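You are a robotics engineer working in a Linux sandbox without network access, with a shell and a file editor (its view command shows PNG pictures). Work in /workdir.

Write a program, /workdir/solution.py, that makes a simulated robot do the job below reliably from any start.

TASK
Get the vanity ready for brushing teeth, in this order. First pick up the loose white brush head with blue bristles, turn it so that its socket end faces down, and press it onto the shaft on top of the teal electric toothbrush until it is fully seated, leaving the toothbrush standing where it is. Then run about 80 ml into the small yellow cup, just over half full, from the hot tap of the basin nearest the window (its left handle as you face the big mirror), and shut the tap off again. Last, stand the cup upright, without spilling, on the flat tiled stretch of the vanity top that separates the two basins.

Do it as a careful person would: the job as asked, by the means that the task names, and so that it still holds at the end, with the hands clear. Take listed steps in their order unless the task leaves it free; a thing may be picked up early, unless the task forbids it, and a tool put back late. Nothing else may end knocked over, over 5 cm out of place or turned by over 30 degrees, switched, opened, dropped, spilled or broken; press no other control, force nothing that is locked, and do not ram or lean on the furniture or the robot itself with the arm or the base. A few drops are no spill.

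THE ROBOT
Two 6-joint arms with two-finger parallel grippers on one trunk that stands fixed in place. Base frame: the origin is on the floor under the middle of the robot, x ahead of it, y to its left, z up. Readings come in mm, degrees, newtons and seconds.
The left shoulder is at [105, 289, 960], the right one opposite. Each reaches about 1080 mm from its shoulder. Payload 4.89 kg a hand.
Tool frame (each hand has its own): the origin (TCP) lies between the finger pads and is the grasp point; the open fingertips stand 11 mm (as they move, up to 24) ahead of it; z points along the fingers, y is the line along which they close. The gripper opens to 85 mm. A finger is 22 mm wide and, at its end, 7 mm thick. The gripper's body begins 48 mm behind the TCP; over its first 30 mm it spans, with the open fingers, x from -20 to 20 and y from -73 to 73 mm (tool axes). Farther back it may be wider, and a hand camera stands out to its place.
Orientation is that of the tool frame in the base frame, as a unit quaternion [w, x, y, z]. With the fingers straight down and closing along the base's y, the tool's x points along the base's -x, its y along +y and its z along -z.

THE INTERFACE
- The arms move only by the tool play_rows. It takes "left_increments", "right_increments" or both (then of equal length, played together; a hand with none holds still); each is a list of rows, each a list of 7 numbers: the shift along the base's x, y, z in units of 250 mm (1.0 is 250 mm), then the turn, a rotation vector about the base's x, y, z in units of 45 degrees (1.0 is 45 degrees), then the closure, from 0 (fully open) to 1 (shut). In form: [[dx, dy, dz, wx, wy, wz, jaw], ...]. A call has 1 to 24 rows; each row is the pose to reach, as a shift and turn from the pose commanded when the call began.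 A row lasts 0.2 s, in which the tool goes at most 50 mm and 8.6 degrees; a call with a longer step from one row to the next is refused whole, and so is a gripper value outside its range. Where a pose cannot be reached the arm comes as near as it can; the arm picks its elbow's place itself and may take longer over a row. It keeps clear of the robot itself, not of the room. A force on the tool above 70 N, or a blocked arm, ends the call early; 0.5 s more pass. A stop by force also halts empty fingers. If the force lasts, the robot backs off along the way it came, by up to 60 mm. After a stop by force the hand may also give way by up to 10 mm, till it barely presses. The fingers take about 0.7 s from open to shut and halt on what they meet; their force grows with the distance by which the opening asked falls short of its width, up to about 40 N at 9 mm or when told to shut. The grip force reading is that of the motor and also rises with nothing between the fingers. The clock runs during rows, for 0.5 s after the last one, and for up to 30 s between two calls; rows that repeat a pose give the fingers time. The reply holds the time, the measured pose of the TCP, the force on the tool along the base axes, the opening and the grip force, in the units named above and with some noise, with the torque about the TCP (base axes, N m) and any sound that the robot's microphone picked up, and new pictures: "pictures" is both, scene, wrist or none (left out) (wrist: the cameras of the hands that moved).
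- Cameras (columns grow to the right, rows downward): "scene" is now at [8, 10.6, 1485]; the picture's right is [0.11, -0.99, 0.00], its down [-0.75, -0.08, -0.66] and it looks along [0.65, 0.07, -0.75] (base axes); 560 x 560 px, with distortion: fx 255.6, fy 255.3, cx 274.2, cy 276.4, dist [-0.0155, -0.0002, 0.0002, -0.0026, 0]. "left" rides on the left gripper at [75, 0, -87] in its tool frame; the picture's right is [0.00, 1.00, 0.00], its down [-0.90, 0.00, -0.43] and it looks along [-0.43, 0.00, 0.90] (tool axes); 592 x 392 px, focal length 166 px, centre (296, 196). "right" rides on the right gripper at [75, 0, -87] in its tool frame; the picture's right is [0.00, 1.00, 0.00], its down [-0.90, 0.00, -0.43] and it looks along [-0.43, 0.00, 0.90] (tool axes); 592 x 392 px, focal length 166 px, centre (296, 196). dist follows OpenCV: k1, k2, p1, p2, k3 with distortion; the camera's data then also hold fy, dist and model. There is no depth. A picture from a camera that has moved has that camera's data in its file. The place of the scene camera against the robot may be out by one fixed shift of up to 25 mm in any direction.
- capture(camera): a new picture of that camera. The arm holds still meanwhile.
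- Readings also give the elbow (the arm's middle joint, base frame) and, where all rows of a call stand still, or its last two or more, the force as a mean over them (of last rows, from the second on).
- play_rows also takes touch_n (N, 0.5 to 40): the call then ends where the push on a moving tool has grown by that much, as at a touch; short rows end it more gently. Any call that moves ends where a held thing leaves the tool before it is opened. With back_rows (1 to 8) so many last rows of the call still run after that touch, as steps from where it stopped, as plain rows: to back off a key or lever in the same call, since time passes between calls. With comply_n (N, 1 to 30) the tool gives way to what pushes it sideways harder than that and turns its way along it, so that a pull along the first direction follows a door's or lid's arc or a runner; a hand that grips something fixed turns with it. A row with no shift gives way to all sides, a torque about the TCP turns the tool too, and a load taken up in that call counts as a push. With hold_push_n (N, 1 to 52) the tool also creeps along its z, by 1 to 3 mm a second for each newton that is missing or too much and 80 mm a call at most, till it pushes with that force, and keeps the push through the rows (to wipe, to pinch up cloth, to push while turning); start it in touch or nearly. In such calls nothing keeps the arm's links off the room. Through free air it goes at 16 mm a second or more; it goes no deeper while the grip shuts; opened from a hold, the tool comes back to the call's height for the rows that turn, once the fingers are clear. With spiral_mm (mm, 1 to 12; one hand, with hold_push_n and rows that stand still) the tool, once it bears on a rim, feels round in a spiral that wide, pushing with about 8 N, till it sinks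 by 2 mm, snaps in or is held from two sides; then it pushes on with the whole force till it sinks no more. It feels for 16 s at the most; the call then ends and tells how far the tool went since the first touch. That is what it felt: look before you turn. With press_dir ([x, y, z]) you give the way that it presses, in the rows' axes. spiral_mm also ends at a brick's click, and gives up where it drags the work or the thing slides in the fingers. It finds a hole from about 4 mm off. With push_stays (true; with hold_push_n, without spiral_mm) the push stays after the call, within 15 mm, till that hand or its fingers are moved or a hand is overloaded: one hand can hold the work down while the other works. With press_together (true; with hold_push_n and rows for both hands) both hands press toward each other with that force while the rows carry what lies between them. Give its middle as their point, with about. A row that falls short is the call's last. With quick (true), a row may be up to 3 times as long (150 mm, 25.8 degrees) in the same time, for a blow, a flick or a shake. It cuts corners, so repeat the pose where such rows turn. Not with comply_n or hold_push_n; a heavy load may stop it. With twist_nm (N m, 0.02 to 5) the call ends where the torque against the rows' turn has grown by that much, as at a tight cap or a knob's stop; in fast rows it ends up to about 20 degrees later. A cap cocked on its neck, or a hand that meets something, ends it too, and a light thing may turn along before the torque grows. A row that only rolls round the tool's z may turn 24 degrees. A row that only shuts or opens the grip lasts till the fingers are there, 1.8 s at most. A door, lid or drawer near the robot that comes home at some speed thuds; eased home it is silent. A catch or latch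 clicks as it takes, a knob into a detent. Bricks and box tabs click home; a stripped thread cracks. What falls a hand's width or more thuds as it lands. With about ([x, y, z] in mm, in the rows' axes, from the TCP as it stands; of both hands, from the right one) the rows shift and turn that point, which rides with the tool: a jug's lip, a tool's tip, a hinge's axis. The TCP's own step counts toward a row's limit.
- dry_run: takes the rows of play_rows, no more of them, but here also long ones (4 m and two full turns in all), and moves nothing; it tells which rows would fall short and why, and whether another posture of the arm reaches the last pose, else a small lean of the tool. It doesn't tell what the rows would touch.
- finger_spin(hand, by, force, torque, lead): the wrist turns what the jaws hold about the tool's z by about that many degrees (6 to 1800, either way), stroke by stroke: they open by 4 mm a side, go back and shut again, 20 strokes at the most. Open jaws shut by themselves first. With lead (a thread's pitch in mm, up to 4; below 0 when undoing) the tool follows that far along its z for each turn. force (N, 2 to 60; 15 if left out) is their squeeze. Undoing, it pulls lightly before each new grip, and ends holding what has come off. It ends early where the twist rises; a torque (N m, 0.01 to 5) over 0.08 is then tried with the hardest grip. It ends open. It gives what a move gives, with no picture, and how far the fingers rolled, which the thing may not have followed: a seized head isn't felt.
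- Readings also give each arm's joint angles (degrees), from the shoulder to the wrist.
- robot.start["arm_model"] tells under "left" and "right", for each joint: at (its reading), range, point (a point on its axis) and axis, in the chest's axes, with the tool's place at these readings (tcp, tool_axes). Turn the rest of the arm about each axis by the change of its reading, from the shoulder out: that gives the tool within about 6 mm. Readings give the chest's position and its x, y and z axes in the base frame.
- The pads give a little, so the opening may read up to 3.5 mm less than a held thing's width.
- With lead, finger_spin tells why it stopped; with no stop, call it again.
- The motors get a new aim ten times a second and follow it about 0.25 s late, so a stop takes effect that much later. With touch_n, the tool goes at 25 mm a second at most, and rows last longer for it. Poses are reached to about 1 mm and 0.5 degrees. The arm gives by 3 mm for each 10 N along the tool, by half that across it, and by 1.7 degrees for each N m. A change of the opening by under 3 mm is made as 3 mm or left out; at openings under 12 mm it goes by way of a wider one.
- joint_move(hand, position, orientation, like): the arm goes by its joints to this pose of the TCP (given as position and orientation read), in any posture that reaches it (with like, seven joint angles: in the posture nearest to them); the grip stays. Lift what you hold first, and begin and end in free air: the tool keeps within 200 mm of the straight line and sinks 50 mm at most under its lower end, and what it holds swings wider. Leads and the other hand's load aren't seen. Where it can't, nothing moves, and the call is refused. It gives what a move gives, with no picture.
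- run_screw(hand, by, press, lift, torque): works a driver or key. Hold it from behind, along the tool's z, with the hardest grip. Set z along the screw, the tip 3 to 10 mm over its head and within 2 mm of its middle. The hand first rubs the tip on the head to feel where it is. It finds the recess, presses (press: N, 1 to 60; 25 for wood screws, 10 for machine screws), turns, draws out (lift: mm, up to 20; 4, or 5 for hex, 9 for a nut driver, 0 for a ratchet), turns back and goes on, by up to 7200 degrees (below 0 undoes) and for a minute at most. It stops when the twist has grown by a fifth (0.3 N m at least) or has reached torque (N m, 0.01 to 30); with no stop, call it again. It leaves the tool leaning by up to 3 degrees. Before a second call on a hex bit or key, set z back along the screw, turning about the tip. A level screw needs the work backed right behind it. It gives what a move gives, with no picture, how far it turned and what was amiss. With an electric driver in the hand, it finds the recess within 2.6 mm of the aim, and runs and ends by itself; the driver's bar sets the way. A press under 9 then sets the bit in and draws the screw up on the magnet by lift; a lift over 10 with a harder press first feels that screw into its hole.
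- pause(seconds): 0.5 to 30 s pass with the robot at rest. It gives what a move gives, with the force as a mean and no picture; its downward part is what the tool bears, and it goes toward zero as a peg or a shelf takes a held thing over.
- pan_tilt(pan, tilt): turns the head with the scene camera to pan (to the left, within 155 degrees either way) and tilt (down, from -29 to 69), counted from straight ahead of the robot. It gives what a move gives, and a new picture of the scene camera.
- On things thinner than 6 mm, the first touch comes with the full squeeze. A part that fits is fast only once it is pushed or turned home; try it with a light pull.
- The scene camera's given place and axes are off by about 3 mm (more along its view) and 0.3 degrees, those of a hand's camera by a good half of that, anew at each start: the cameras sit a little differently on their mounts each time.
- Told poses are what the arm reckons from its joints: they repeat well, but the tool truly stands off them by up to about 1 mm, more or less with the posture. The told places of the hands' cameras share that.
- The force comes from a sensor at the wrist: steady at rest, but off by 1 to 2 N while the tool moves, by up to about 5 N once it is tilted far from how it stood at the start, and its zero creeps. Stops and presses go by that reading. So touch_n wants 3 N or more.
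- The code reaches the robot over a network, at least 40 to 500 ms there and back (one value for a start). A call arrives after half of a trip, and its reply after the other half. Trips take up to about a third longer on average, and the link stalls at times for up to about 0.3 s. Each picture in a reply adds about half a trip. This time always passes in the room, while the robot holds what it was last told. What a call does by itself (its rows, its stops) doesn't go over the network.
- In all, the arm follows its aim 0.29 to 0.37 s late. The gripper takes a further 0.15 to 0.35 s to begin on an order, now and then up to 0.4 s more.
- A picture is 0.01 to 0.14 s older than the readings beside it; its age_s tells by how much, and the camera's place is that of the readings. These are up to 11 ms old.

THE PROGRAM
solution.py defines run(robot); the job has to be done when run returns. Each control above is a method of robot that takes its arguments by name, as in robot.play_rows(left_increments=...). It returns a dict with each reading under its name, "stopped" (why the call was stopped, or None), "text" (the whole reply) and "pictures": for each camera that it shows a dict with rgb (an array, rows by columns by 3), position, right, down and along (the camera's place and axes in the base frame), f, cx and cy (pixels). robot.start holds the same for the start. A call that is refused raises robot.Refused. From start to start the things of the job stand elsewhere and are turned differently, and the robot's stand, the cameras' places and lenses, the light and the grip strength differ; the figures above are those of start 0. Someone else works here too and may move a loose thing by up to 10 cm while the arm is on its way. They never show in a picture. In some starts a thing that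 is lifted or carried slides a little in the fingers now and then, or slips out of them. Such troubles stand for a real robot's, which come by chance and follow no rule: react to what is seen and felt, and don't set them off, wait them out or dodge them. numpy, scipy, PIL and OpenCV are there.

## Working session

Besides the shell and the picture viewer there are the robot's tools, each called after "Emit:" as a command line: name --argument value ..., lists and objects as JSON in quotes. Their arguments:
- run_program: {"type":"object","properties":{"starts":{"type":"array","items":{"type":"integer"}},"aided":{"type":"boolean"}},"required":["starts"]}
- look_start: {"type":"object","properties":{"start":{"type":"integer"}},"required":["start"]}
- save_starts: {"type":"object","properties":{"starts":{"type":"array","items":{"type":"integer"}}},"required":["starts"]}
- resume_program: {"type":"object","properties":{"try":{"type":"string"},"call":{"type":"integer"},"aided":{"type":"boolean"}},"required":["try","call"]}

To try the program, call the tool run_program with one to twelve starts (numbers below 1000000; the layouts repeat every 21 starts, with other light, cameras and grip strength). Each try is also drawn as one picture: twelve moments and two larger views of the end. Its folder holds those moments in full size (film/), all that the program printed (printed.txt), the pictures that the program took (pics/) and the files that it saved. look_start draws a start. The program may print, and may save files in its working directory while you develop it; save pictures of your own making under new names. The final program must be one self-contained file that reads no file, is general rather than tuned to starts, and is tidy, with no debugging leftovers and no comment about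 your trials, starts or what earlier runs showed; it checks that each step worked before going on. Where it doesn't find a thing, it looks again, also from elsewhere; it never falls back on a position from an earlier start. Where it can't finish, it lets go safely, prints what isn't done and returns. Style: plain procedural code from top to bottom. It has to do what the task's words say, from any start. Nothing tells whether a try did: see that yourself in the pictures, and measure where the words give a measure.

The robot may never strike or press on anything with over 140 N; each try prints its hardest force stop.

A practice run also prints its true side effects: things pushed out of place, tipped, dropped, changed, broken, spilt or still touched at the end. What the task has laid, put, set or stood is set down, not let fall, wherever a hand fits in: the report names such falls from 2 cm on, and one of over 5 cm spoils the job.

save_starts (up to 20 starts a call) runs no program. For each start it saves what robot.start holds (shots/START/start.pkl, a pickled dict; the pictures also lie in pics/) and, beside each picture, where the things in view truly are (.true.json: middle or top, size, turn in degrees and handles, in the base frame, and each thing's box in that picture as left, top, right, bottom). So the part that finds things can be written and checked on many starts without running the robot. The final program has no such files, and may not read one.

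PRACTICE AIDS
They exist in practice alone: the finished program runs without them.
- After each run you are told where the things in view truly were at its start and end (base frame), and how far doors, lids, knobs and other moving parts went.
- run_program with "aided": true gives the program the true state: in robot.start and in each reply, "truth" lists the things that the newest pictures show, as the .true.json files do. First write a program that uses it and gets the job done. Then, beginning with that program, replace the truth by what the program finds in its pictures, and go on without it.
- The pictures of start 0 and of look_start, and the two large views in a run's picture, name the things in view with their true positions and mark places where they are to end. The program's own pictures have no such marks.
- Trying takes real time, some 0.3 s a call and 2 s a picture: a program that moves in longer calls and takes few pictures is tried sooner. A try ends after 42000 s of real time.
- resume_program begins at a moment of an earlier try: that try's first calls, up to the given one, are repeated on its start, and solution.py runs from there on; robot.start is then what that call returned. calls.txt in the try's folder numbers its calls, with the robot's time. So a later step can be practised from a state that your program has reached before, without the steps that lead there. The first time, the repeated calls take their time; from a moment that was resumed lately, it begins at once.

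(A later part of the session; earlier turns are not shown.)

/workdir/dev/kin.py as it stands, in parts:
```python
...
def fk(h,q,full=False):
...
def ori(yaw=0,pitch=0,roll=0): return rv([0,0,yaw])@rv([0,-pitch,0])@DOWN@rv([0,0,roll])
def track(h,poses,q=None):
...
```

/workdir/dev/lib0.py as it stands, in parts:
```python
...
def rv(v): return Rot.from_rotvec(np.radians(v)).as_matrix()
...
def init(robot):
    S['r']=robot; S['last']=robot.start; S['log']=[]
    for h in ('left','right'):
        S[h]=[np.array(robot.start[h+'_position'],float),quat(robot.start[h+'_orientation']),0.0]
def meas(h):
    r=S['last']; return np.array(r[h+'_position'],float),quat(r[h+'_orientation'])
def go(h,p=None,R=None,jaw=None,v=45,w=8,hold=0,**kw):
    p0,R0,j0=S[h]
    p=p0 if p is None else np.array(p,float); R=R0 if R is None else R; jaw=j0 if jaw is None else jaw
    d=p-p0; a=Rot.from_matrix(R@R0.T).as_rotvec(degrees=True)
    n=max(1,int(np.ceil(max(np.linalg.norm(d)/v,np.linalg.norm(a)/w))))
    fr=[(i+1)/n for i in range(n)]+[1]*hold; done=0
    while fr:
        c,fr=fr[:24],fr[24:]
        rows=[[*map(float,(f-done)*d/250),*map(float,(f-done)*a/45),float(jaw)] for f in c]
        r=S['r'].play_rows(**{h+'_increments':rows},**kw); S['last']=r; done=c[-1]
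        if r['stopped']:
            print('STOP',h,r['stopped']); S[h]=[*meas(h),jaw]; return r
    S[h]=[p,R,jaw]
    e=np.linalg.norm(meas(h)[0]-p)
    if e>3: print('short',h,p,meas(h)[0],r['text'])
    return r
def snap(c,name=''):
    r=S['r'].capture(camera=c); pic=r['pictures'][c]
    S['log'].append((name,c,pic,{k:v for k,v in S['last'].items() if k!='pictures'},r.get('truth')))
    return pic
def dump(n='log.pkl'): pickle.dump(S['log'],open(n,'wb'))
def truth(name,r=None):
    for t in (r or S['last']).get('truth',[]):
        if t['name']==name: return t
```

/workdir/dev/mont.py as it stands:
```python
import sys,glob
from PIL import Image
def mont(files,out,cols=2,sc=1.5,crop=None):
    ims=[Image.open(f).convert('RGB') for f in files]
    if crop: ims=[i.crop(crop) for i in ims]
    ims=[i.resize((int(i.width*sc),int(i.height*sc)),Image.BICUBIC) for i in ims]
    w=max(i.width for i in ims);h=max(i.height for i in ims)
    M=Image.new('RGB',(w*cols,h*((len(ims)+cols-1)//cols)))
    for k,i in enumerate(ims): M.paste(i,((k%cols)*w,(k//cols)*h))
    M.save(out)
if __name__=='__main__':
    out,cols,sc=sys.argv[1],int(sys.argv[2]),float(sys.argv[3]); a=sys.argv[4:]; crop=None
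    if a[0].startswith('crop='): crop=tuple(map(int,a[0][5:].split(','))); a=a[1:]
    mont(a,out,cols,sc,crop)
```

View /workdir/pics/a.png

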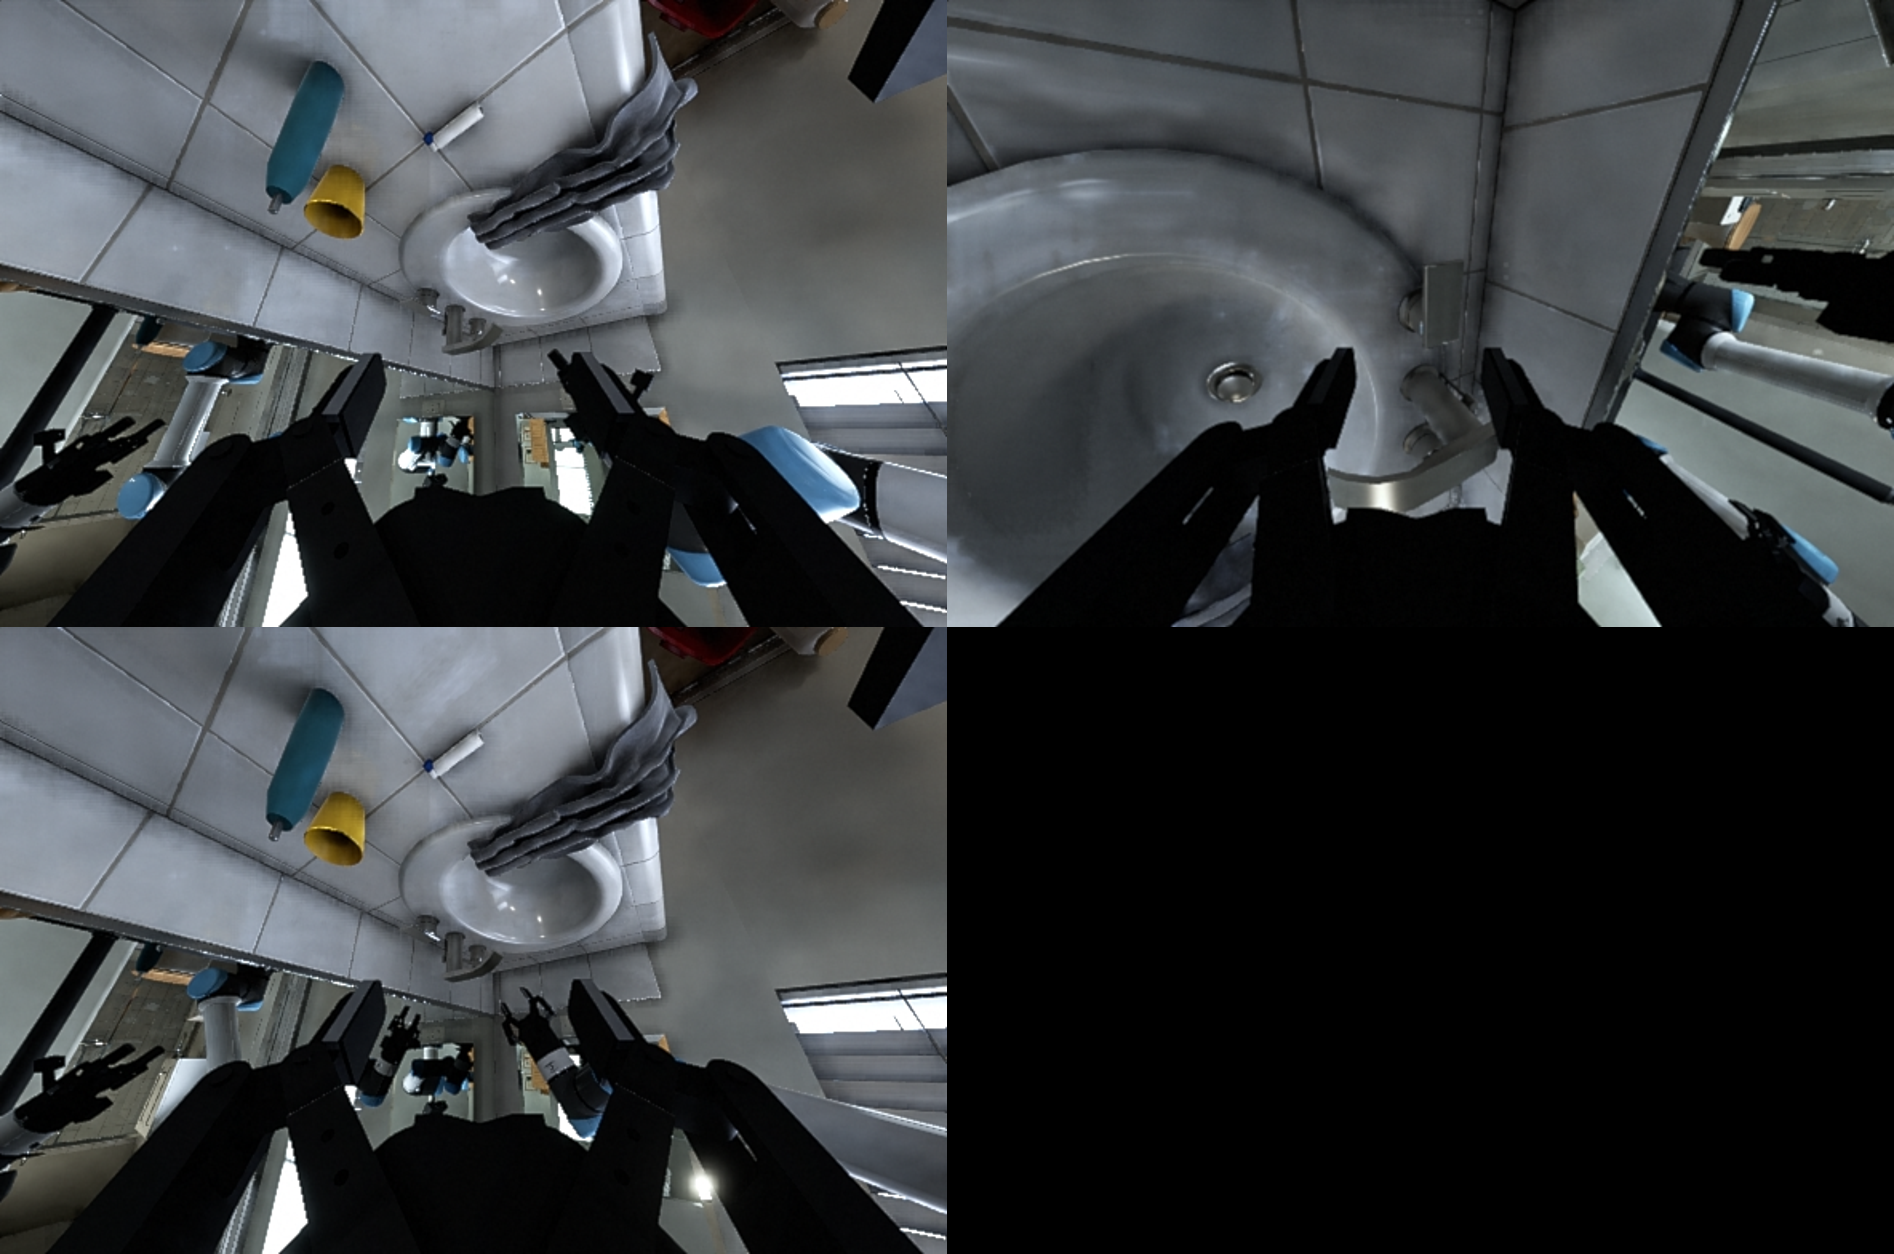

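```bash
cd /workdir; python3 - <<'E'
import sys; sys.path.insert(0,'dev')
from kin import *
np.set_printoptions(precision=0,suppress=True,linewidth=150)
R=ori(0,30)
for t in [(700,533,833.9),(727.7,534.5,813.4),(748.3,535.2,804.4),(759,537,823.9),(775.7,511.8,844.3),(772,562,837),(774.8,533,885.8),(789.6,533,900)]:
    p=np.array(t)-24*R[:,2]
    q,e,m=track('left',[(p,R)])
    P,RT,pts,ax=fk('left',q,True); print(t,q,pts[3:].ravel(), 'cam',P+RT@[75,0,-87])
E
grep -B3 -A22 "probe 745" runs/005_start0/printed.txt | tail -22; python3 - <<'E'
from PIL import Image
p='/workdir/runs/005_start0/pics/'
L=[('004_right',(320,200,440,320)),('046_right',(0,240,120,360)),('004_right',(240,170,360,290))]
M=Image.new('RGB',(1800,600))
for k,(f,c) in enumerate(L): M.paste(Image.open(p+f+'.png').crop(c).resize((600,600),Image.BICUBIC),((k%3)*600,(k//3)*600))
M.save('/workdir/pics/a.png')
E
```

```text
(700, 533, 833.9) [-28.  26.   0. 119. 172.  77. -24.] [ 231.  501. 1341.  429.  605. 1019.  488.  492. 1019.  617.  533.  978.] cam [580. 533. 893.]
(727.7, 534.5, 813.4) [-26.  31.   0. 114. 173.  77. -23.] [ 262.  512. 1323.  459.  609.  998.  515.  495.  998.  645.  535.  957.] cam [607. 534. 872.]
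(748.3, 535.2, 804.4) [-25.  34.   0. 111. 173.  78. -22.] [ 279.  516. 1311.  481.  612.  989.  535.  497.  989.  665.  535.  948.] cam [628. 535. 863.]
(759, 537, 823.9) [-25.  33.   0. 109. 169.  78. -22.] [ 273.  512. 1316.  492.  614. 1008.  546.  499. 1008.  676.  537.  968.] cam [639. 537. 883.]
(775.7, 511.8, 844.3) [-22.  32.   0. 106. 166.  79. -19.] [ 272.  498. 1320.  513.  596. 1028.  561.  479. 1028.  693.  512.  988.] cam [655. 512. 903.]
(772, 562, 837) [-27.  33.   0. 105. 166.  77. -24.] [ 271.  519. 1316.  502.  635. 1022.  560.  522. 1022.  689.  562.  981.] cam [652. 562. 896.]
(774.8, 533, 885.8) [-24.  28.   0. 104. 160.  78. -21.] [ 246.  495. 1335.  509.  613. 1070.  561.  497. 1070.  692.  533. 1030.] cam [654. 533. 944.]
(789.6, 533, 900) [-23.  28.   0. 101. 158.  79. -21.] [ 248.  494. 1334.  525.  614. 1084.  575.  498. 1084.  706.  533. 1044.] cam [669. 533. 959.]
short left [748.  533.  920.8] [748.4 533.6 917.6] time: 29.3
left_position: [748.4, 533.6, 917.6]
left_orientation: [0.272, -0.001, 0.962, 0.006]
left_force: [-0.6, -0.2, -0.7]
left_moment: [0.04, -0.13, 0.01]
left_gripper_width: 0.0
left_finger_force: 22.9
left_joint angles: [-24.7, 25.6, 0.0, 107.6, 162.6, 78.1, -21.4]
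left_elbow: [229.9, 490.1, 1343.1]
right_position: [559.7, 150.2, 1199.7]
right_orientation: [0.303, -0.435, 0.833, 0.156]
right_force: [1.7, 1.1, 2.1]
right_moment: [-0.24, 0.28, 0.07]
right_gripper_width: 85.2
right_finger_force: 0.0
right_joint angles: [34.4, 16.5, 0.0, 79.9, 134.6, 77.1, -16.2]
right_elbow: [156.0, -346.0, 1368.1]
left joints allow a turn about the tool's z of: [150.0, -190.0]
chest position: [0.1, 0.0, 960.1]
chest axes: [[1.0, 0.0, -0.0001], [0.0, 1.0, -0.0001], [0.0001, 0.0001, 1.0]]
head pan, tilt: [6.5, 48.8]
hardest press of base, trunk or arm so far: 73 N
```

View /workdir/runs/005_start0/film.png

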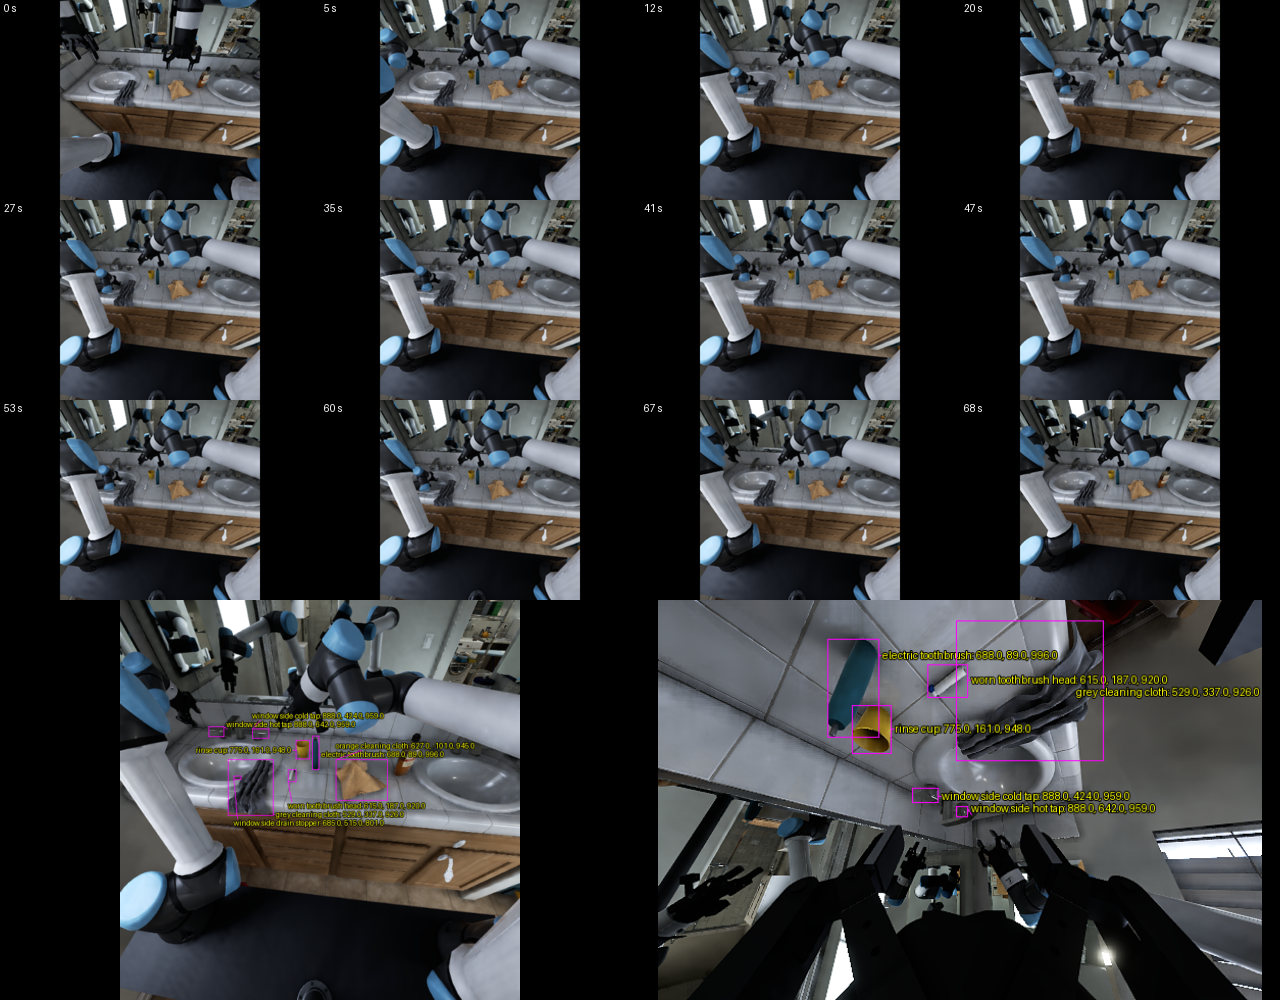

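```bash
cd /workdir; cat > dev/e3.py <<'E'
def brief(r,h='left'):
    skip=('left_','right_','chest','head pan','time','left joints','right joints')
    print('   t',r['time'],r[h+'_position'],'F',r[h+'_force'],'M',r[h+'_moment'],'w',r[h+'_gripper_width'],r[h+'_finger_force'],[l for l in r['text'].split('\n') if not l.startswith(skip)])
def run(robot):
    np.set_printoptions(precision=1,suppress=True)
    init(robot)
    go('right',[680,250,1080],ori(50,65))
    R=ori(0,18)
    go('left',[640,533,1100],R,jaw=1); snap('right','see hand')
    go('left',[700,533,930])
    for x,y in [(745,533),(765,533),(785,533)]:
        p=np.array([x,y,850.])-24*R[:,2]
        go('left',p)
        r=go('left',p-[0,0,65],v=4,touch_n=5)
        print('probe',x,y,meas('left')[0]+24*R[:,2],r['left_force'])
        snap('right')
        go('left',p)
    go('left',[700,533,900])
    go('left',[680,600,1100],ori(0,20))
    R=ori(0,20,90)
    go('left',[870,678,1030],R,jaw=0.3); snap('left','pre')
    p=np.array([888,678,975.])
    brief(go('left',p,v=10))
    brief(go('left',jaw=0.7,hold=4)); snap('left','grip')
    c=np.array([888,633,975.])
    for a in (3,6,10,15,20,30,20,10,5,0):
        brief(go('left',c+rv([0,0,a])@(p-c),rv([0,0,a])@R,w=3)); snap('left'); snap('right')
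        print(a,truth('window side hot tap'))
        brief(robot.pause(seconds=1))
    brief(go('left',jaw=0.3,hold=4))
    go('left',[870,678,1050])
    snap('scene')
    dump()
E
cat dev/lib0.py dev/e3.py > solution.py
```

```text
(no output)
```

Emit:
run_program --starts '[0]' --aided true

```text
start 0: the program ran to its end; ended at 74 s after 66 calls; force stops 16, the hardest at 100 N; side effects: none; picture: runs/006_start0/film.png
truly, at the start (base frame, mm): electric toothbrush middle [688.0, 89.0, 996.0], turned 119.0 degrees; rinse cup middle [775.0, 161.0, 948.0], turned 59.0 degrees; vanity top top [720.0, -60.0, 913.0], turned 0.0 degrees; grey cleaning cloth middle [529.0, 337.0, 926.0], its own corners [[425.0, 253.0, 867.0], [670.0, 289.0, 933.0], [667.0, 368.0, 895.0], [413.0, 414.0, 874.0]], 36% lying open; orange cleaning cloth middle [627.0, -101.0, 945.0], its own corners [[594.0, -234.0, 916.0], [742.0, -111.0, 916.0], [684.0, -11.0, 916.0], [494.0, -50.0, 916.0]], 57% lying open; dish soap bottle lid middle [694.0, -312.0, 1107.0], turned to -0.0 degrees (shut 0.0, open 150.0)
truly, at the end (base frame, mm): rinse cup middle [775.0, 161.0, 948.0], turned 59.0 degrees; window side drain stopper middle [685.0, 515.0, 801.0], slid to 0.0 (shut 0.0, open 8.0); window side hot tap middle [888.0, 642.0, 959.0], turned to 0.0 degrees (shut 0.0, open 80.0); worn toothbrush head middle [615.0, 187.0, 920.0], turned 90.0 degrees; window side drain lift rod middle [921.0, 533.0, 973.0], slid to -0.0 (shut 0.0, open 24.0); window side cold tap middle [888.0, 424.0, 959.0], turned to 0.0 degrees (shut 0.0, open 80.0); grey cleaning cloth middle [529.0, 337.0, 926.0], its own corners [[425.0, 253.0, 867.0], [670.0, 289.0, 933.0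], [667.0, 368.0, 895.0], [413.0, 414.0, 874.0]], 36% lying open; orange cleaning cloth middle [627.0, -101.0, 945.0], its own corners [[594.0, -234.0, 916.0], [742.0, -111.0, 916.0], [684.0, -11.0, 916.0], [494.0, -50.0, 916.0]], 57% lying open
truly, parts that move: dish soap bottle lid turns from 0 (shut) to 150 (open) degrees: -0 at the start, -0 to -0 on the way, -0 at the end; window side cold tap turns from 0 (shut) to 80 (open) degrees: 0 at the start, 0 to 0 on the way, 0 at the end; window side drain stopper slides from 0 (shut) to 8 (open) mm: 0 at the start, 0 to 0 on the way, 0 at the end; window side hot tap turns from 0 (shut) to 80 (open) degrees: 0 at the start, 0 to 0 on the way, 0 at the end; window side drain lift rod slides from 0 (shut) to 24 (open) mm: -0 at the start, -0 to -0 on the way, -0 at the end; window side top vanity drawer slides from 0 (shut) to 350 (open) mm: 0 at the start, 0 to 0 on the way, 0 at the end
from after the stop); the commanded pose is now the measured one']
5 {'name': 'window side hot tap', 'centre': [888.0, 642.0, 959.0], 'handles': [[888.0, 678.0, 969.0]], 'moves': 'turns', 'axis': [0.0, 0.0, 1.0], 'pivot': [888.0, 633.0, 955.0], 'now': 0.0, 'shut_open': [0.0, 80.0]}
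   t 63.0 [775.1, 601.8, 881.9] F [-0.8, -0.2, -0.1] M [0.02, -0.06, -0.01] w 4.0 0.1 ['stops so far: 14, the hardest at 100 N']
STOP left stopped in row 4 (left hand): the force on the tool passed its limit at 72 N (the readings are from after the stop); the commanded pose is now the measured one
   t 64.3 [772.6, 601.8, 882.5] F [0.5, 0.8, 1.0] M [-0.09, 0.03, -0.01] w 13.2 1.0 ['stops so far: 15, the hardest at 100 N', 'stopped in row 4 (left hand): the force on the tool passed its limit at 72 N (the readings are from after the stop); the commanded pose is now the measured one']
0 {'name': 'window side hot tap', 'centre': [888.0, 642.0, 959.0], 'handles': [[888.0, 678.0, 969.0]], 'moves': 'turns', 'axis': [0.0, 0.0, 1.0], 'pivot': [888.0, 633.0, 955.0], 'now': 0.0, 'shut_open': [0.0, 80.0]}
   t 66.2 [774.3, 602.8, 881.7] F [-1.1, -1.0, 0.2] M [0.02, -0.03, 0.02] w 3.6 0.1 ['stops so far: 15, the hardest at 100 N']
short left [772.6 601.8 882.5] [756.9 594.1 873. ] time: 72.8
left_position: [756.9, 594.1, 873.0]
left_orientation: [0.067, 0.533, 0.836, 0.111]
left_force: [-59.9, -25.8, -10.4]
left_mean force: [-54.38, -23.34, -9.22]
left_moment: [0.55, -0.89, 0.46]
left_gripper_width: 52.0
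left_finger_force: 0.1
left_joint angles: [-24.6, 33.5, 0.0, 93.2, 141.6, 90.5, -89.7]
left_elbow: [276.1, 510.8, 1313.9]
right_position: [679.5, 249.2, 1081.3]
right_orientation: [0.488, -0.355, 0.764, 0.226]
right_force: [1.7, 1.0, 2.8]
right_mean force: [1.76, 1.02, 2.79]
right_moment: [-0.33, 0.33, 0.07]
right_gripper_width: 85.2
right_finger_force: 0.1
right_joint angles: [35.2, 42.8, 0.0, 74.4, 181.5, 76.7, -6.3]
right_elbow: [292.1, -248.2, 1272.0]
left joints allow a turn about the tool's z of: [80.0, -260.0]
chest position: [-1.1, -0.4, 960.1]
chest axes: [[1.0, 0.0, 0.0013], [0.0, 1.0, 0.0005], [-0.0013, -0.0005, 1.0]]
head pan, tilt: [6.5, 48.8]
stops so far: 15, the hardest at 100 N
   t 72.8 [756.9, 594.1, 873.0] F [-59.9, -25.8, -10.4] M [0.55, -0.89, 0.46] w 52.0 0.1 ['stops so far: 15, the hardest at 100 N']
STOP left stopped in row 2 (left hand): the force on the tool passed its limit at 98 N (the readings are from after the stop); the commanded pose is now the measured one
```

```bash
cd /workdir; grep -E "^(probe|STOP|short|   t)" runs/006_start0/printed.txt | cut -c1-200 | head -20; head -22 runs/006_start0/calls.txt;  p=runs/006_start0/pics; python3 dev/mont.py pics/a.png 3 1.1 $(ls $p/*.png | grep -v 000_ | head -6)
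```

```text
STOP left stopped in row 17 (left hand): the force on the tool changed by as much as was asked; the commanded pose now lies on the row's line, as far along as the tool got
probe 745 533 [745.1 533.2 789.4] [0.0, -0.3, 0.3]
STOP left stopped in row 1 (left hand): the force on the tool passed its limit at 70 N (the readings are from after the stop); the commanded pose is now the measured one
STOP left stopped in row 15 (left hand): the force on the tool changed by as much as was asked; the commanded pose now lies on the row's line, as far along as the tool got
probe 765 533 [761.8 533.1 801.6] [-0.5, -0.1, 0.0]
short left [777.6 533.  872.8] [772.1 532.9 873.6] time: 21.3
STOP left stopped in row 3 (left hand): the force on the tool changed by as much as was asked; the commanded pose now lies on the row's line, as far along as the tool got
probe 785 533 [781.5 533.  850.1] [-0.8, -0.1, -0.5]
STOP left stopped in row 2 (left hand): the force on the tool passed its limit at 70 N (the readings are from after the stop); the commanded pose is now the measured one
STOP left stopped in row 3 (left hand): the force on the tool passed its limit at 74 N (the readings are from after the stop); the commanded pose is now the measured one
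STOP left stopped in row 4 (left hand): the force on the tool passed its limit at 72 N (the readings are from after the stop); the commanded pose is now the measured one
STOP left stopped in row 8 (left hand): the force on the tool passed its limit at 72 N (the readings are from after the stop); the commanded pose is now the measured one
   t 29.5 [765.3, 567.0, 873.1] F [-0.6, -0.7, -0.9] M [0.05, -0.08, 0.01] w 59.6 0.0 ['stops so far: 5, the hardest at 74 N', 'stopped in row 8 (left hand): the force on the tool passed its limit at 
   t 31.8 [764.3, 567.5, 872.8] F [-1.5, 0.1, -0.4] M [0.01, -0.21, -0.02] w 25.6 0.0 ['stops so far: 5, the hardest at 74 N']
STOP left stopped in row 9 (left hand): the force on the tool passed its limit at 79 N (the readings are from after the stop); the commanded pose is now the measured one
   t 34.6 [775.7, 589.5, 879.1] F [-2.2, -0.5, -3.0] M [0.11, -0.3, -0.03] w 25.2 2.0 ['stops so far: 6, the hardest at 79 N', 'stopped in row 9 (left hand): the force on the tool passed its limit at 
   t 36.8 [774.9, 589.4, 879.3] F [-0.5, -2.5, -1.4] M [0.12, -0.01, 0.0] w 21.6 0.1 ['stops so far: 6, the hardest at 79 N']
STOP left stopped in row 4 (left hand): the force on the tool passed its limit at 91 N (the readings are from after the stop); the commanded pose is now the measured one
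   t 38.7 [773.9, 592.2, 879.7] F [-2.0, -2.3, -2.6] M [0.29, -0.24, -0.03] w 24.4 0.6 ['stops so far: 7, the hardest at 91 N', 'stopped in row 4 (left hand): the force on the tool passed its limit at
   t 40.7 [772.8, 592.0, 879.3] F [-0.2, -0.6, -1.6] M [-0.01, 0.05, 0.01] w 17.2 0.0 ['stops so far: 7, the hardest at 91 N']
1 3.7 s play_rows
2 6.1 s play_rows
3 6.2 s capture
4 8.0 s play_rows
5 9.0 s play_rows
6 13.3 s play_rows
7 13.4 s capture
8 14.6 s play_rows
9 15.6 s play_rows
10 19.2 s play_rows
11 19.3 s capture
12 20.4 s play_rows
13 21.3 s play_rows
14 22.5 s play_rows
15 22.6 s capture
16 23.5 s play_rows
17 24.6 s play_rows
18 25.8 s play_rows
19 27.2 s play_rows
20 27.3 s capture
21 29.5 s play_rows
22 31.8 s play_rows
```

View /workdir/pics/a.png

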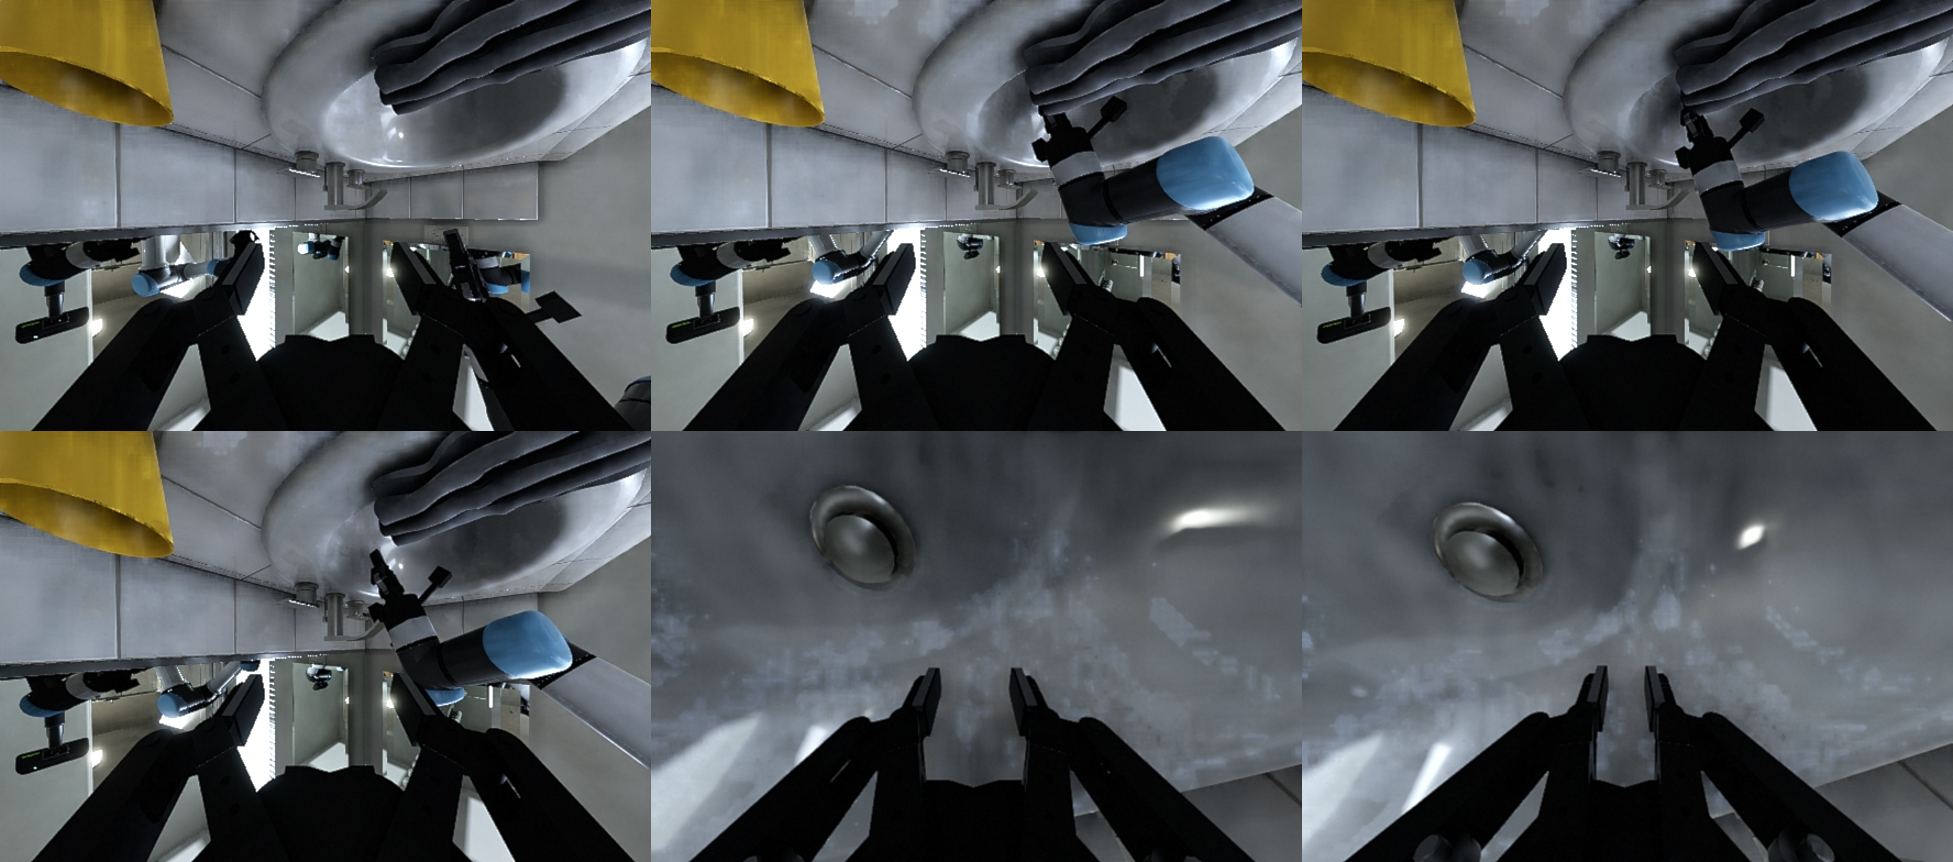

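```bash
cd /workdir; python3 - <<'E'
s=open('dev/lib0.py').read()
s=s.replace("S[h]=[*meas(h),jaw]; return r","S[h]=[*meas(h),jaw]\n            if 'as much as was asked' not in r['stopped'] and not soft: dump(); raise SystemError('stop')\n            return r").replace("hold=0,**kw","hold=0,soft=False,**kw")
s=s.replace("print('short',h,p,meas(h)[0],r['text'])","print('short',h,p,meas(h)[0])")
s+='''
def brief(r,h='left'):
    skip=('left_','right_','chest','head pan','time','left joints','right joints')
    print('   t',r['time'],r[h+'_position'],'F',r[h+'_force'],r.get(h+'_mean force',''),'M',r[h+'_moment'],'w',r[h+'_gripper_width'],r[h+'_finger_force'],[l for l in r['text'].split('\\n') if not l.startswith(skip)])
np.set_printoptions(precision=1,suppress=True)
'''
open('dev/lib0.py','w').write(s)
E
cat > dev/e4.py <<'E'
def run(robot):
    init(robot)
    go('right',[540,100,1260],ori(90,65))
    go('left',[540,330,1130],ori(0,0),jaw=0); snap('right','side')
    go('left',jaw=1,hold=5); snap('right','side')
    go('left',R=ori(0,0,90)); snap('right','front')
    go('left',jaw=0,hold=5); snap('right','front')
    go('left',[680,600,1100],ori(0,20,90))
    go('right',[680,250,1100],ori(50,65))
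    R=ori(0,20,90)
    go('left',[870,678,1030],R,jaw=0.3); snap('left','pre')
    p=np.array([888,678,975.])
    brief(go('left',p,v=10))
    brief(go('left',jaw=0.7,hold=4)); snap('left','grip')
    c=np.array([888,633,975.])
    for a in (3,6,10,15,20,30,20,10,5,0):
        brief(go('left',c+rv([0,0,a])@(p-c),rv([0,0,a])@R,w=3)); snap('left'); snap('right')
        print(a,truth('window side hot tap')['now'])
        brief(robot.pause(seconds=1))
    brief(go('left',jaw=0.3,hold=4))
    go('left',[870,678,1050])
    snap('scene')
    dump()
E
cat dev/lib0.py dev/e4.py > solution.py
```

```text
(no output)
```

Emit:
run_program --starts '[0]' --aided true

```text
start 0: the program ran to its end; ended at 64 s after 59 calls; force stops 0; side effects: none; picture: runs/007_start0/film.png
truly, at the start (base frame, mm): electric toothbrush middle [688.0, 89.0, 996.0], turned 119.0 degrees; rinse cup middle [775.0, 161.0, 948.0], turned 59.0 degrees; vanity top top [720.0, -60.0, 913.0], turned 0.0 degrees; grey cleaning cloth middle [529.0, 337.0, 926.0], its own corners [[425.0, 253.0, 867.0], [670.0, 289.0, 933.0], [667.0, 368.0, 895.0], [413.0, 414.0, 874.0]], 36% lying open; orange cleaning cloth middle [627.0, -101.0, 945.0], its own corners [[594.0, -234.0, 916.0], [742.0, -111.0, 916.0], [684.0, -11.0, 916.0], [494.0, -50.0, 916.0]], 57% lying open; dish soap bottle lid middle [694.0, -312.0, 1107.0], turned to -0.0 degrees (shut 0.0, open 150.0)
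truly, at the end (base frame, mm): rinse cup middle [775.0, 161.0, 948.0], turned 59.0 degrees; window side hot tap middle [888.0, 642.0, 959.0], turned to 0.1 degrees (shut 0.0, open 80.0); window side drain lift rod middle [921.0, 533.0, 973.0], slid to -0.0 (shut 0.0, open 24.0); worn toothbrush head middle [615.0, 187.0, 920.0], turned 90.0 degrees; grey cleaning cloth middle [529.0, 337.0, 926.0], its own corners [[425.0, 253.0, 867.0], [670.0, 289.0, 933.0], [667.0, 368.0, 895.0], [413.0, 414.0, 874.0]], 36% lying open; window side cold tap middle [888.0, 424.0, 959.0], turned to 0.0 degrees (shut 0.0, open 80.0); window side drain stopper middle [685.0, 515.0, 801.0], slid to 0.0 (shut 0.0, open 8.0); orange cleaning cloth middle [627.0, -101.0, 945.0], its own corners [[594.0, -234.0, 916.0], [742.0, -111.0, 916.0], [684.0, -11.0, 916.0], [494.0, -50.0, 916.0]], 57% lying open
truly, parts that move: dish soap bottle lid turns from 0 (shut) to 150 (open) degrees: -0 at the start, -0 to -0 on the way, -0 at the end; window side cold tap turns from 0 (shut) to 80 (open) degrees: 0 at the start, 0 to 0 on the way, 0 at the end; window side drain stopper slides from 0 (shut) to 8 (open) mm: 0 at the start, 0 to 0 on the way, 0 at the end; window side hot tap turns from 0 (shut) to 80 (open) degrees: 0 at the start, 0 to 28.7 on the way, 0.1 at the end; window side drain lift rod slides from 0 (shut) to 24 (open) mm: -0 at the start, -0 to -0 on the way, -0 at the end
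   t 24.5 [887.7, 678.0, 976.0] F [-0.2, 0.0, -0.4]  M [0.01, -0.04, 0.0] w 59.2 0.0 []
   t 26.8 [885.6, 678.2, 975.3] F [-6.8, -1.4, -0.3] [-5.89, -1.16, -0.38] M [0.05, 0.08, 0.01] w 39.6 40.0 []
   t 28.1 [884.3, 678.2, 975.3] F [-5.7, -0.6, -0.2]  M [0.29, -0.45, -0.49] w 39.6 39.8 []
3 1.6
   t 30.1 [884.2, 678.2, 975.3] F [-7.0, -1.2, -0.3] [-5.81, -0.44, -0.38] M [0.47, -0.88, -0.41] w 39.6 39.8 []
   t 31.2 [882.1, 677.8, 975.0] F [-7.4, -0.5, -0.4]  M [0.32, -0.39, -0.66] w 39.6 40.1 []
6 4.6
   t 33.1 [882.0, 677.7, 974.8] F [-7.1, -0.6, -0.6] [-5.29, 0.3, -0.47] M [0.35, -0.58, -0.42] w 39.6 40.0 []
   t 34.2 [878.9, 677.4, 974.9] F [-5.7, 0.1, -0.3]  M [0.06, 0.07, -0.67] w 39.6 39.5 []
10 8.7
   t 36.2 [878.8, 677.3, 974.7] F [-7.0, -0.5, -0.2] [-5.75, 0.15, -0.46] M [0.49, -0.78, -0.46] w 39.6 40.5 []
   t 37.3 [875.2, 676.4, 974.7] F [-4.0, -1.0, -0.6]  M [0.03, 0.05, -0.55] w 39.6 39.4 []
15 13.8
   t 39.2 [875.1, 676.3, 974.8] F [-7.4, -2.2, -0.6] [-5.57, -1.5, -0.58] M [0.19, -0.17, -0.5] w 39.6 39.6 []
   t 40.3 [871.7, 674.9, 974.8] F [-6.4, -2.2, -0.6]  M [0.6, -0.67, -0.58] w 39.6 39.3 []
20 18.4
   t 42.2 [871.6, 674.9, 974.7] F [-8.8, -2.6, -0.4] [-7.08, -2.15, -0.42] M [0.02, 0.1, -0.77] w 39.6 39.6 []
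   t 43.8 [864.5, 671.8, 974.6] F [-5.5, -2.3, -0.2]  M [-0.05, -0.04, -0.72] w 39.6 39.5 []
30 28.6
   t 45.7 [864.4, 671.7, 974.7] F [-4.7, -1.9, -0.5] [-4.88, -2.43, -0.34] M [-0.23, 0.26, -0.6] w 39.6 39.6 []
   t 47.2 [870.4, 674.6, 974.5] F [-9.4, -3.6, -0.5]  M [0.27, -0.22, -0.04] w 39.6 39.8 []
20 20.1
   t 49.2 [870.5, 674.7, 974.4] F [-9.9, -4.6, -0.3] [-9.38, -3.83, -0.42] M [0.38, -0.78, -0.11] w 39.6 40.1 []
   t 50.6 [877.9, 676.8, 974.5] F [-10.2, -1.9, -0.4]  M [0.31, -0.51, -0.03] w 39.6 39.9 []
10 10.1
   t 52.6 [878.1, 676.9, 974.4] F [-8.5, -1.2, -0.1] [-9.91, -1.66, -0.19] M [0.03, 0.01, -0.09] w 39.6 39.8 []
   t 53.7 [881.7, 677.8, 974.5] F [-8.0, -2.5, -0.4]  M [0.24, -0.76, 0.08] w 39.6 39.5 []
5 5.4
   t 55.7 [881.8, 677.8, 974.5] F [-8.7, -2.3, -0.4] [-8.0, -2.05, -0.35] M [0.21, -0.94, 0.0] w 39.6 39.9 []
   t 56.8 [885.7, 678.0, 974.4] F [-7.9, -2.6, -0.7]  M [0.09, -0.3, 0.06] w 39.6 39.1 []
0 0.3
   t 58.8 [885.9, 678.0, 974.3] F [-9.6, -2.4, -0.6] [-8.49, -2.03, -0.63] M [-0.03, 0.03, -0.16] w 39.6 39.8 []
   t 62.5 [885.8, 678.3, 973.3] F [-0.5, -0.1, -0.6] [-0.74, -0.13, -0.73] M [0.02, -0.09, 0.0] w 60.0 0.1 []
```

```bash
cd /workdir; p=runs/007_start0/pics; ls $p/*.png | grep -v 000_ | xargs -n1 basename | tr '\n' ' '; python3 dev/mont.py pics/a.png 2 3 crop=150,30,450,230 $(ls $p/*right.png | grep -v 000_ | head -4);  python3 dev/mont.py pics/b.png 3 4 crop=230,90,390,200 $(ls $p/*right.png | grep -v 000_ | tail -10|head -6); python3 dev/mont.py pics/c.png 2 1.4  $(ls $p/*left.png | grep -v 000_ | sed -n '2p;5p;7p;8p')
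```

```text
004_right.png 006_right.png 009_right.png 011_right.png 016_left.png 020_left.png 022_left.png 023_right.png 027_left.png 028_right.png 031_left.png 032_right.png 036_left.png 037_right.png 040_left.png 041_right.png 045_left.png 046_right.png 049_left.png 051_right.png 054_left.png 055_right.png 059_left.png 060_right.png 063_left.png 064_right.png 069_scene.png 
```

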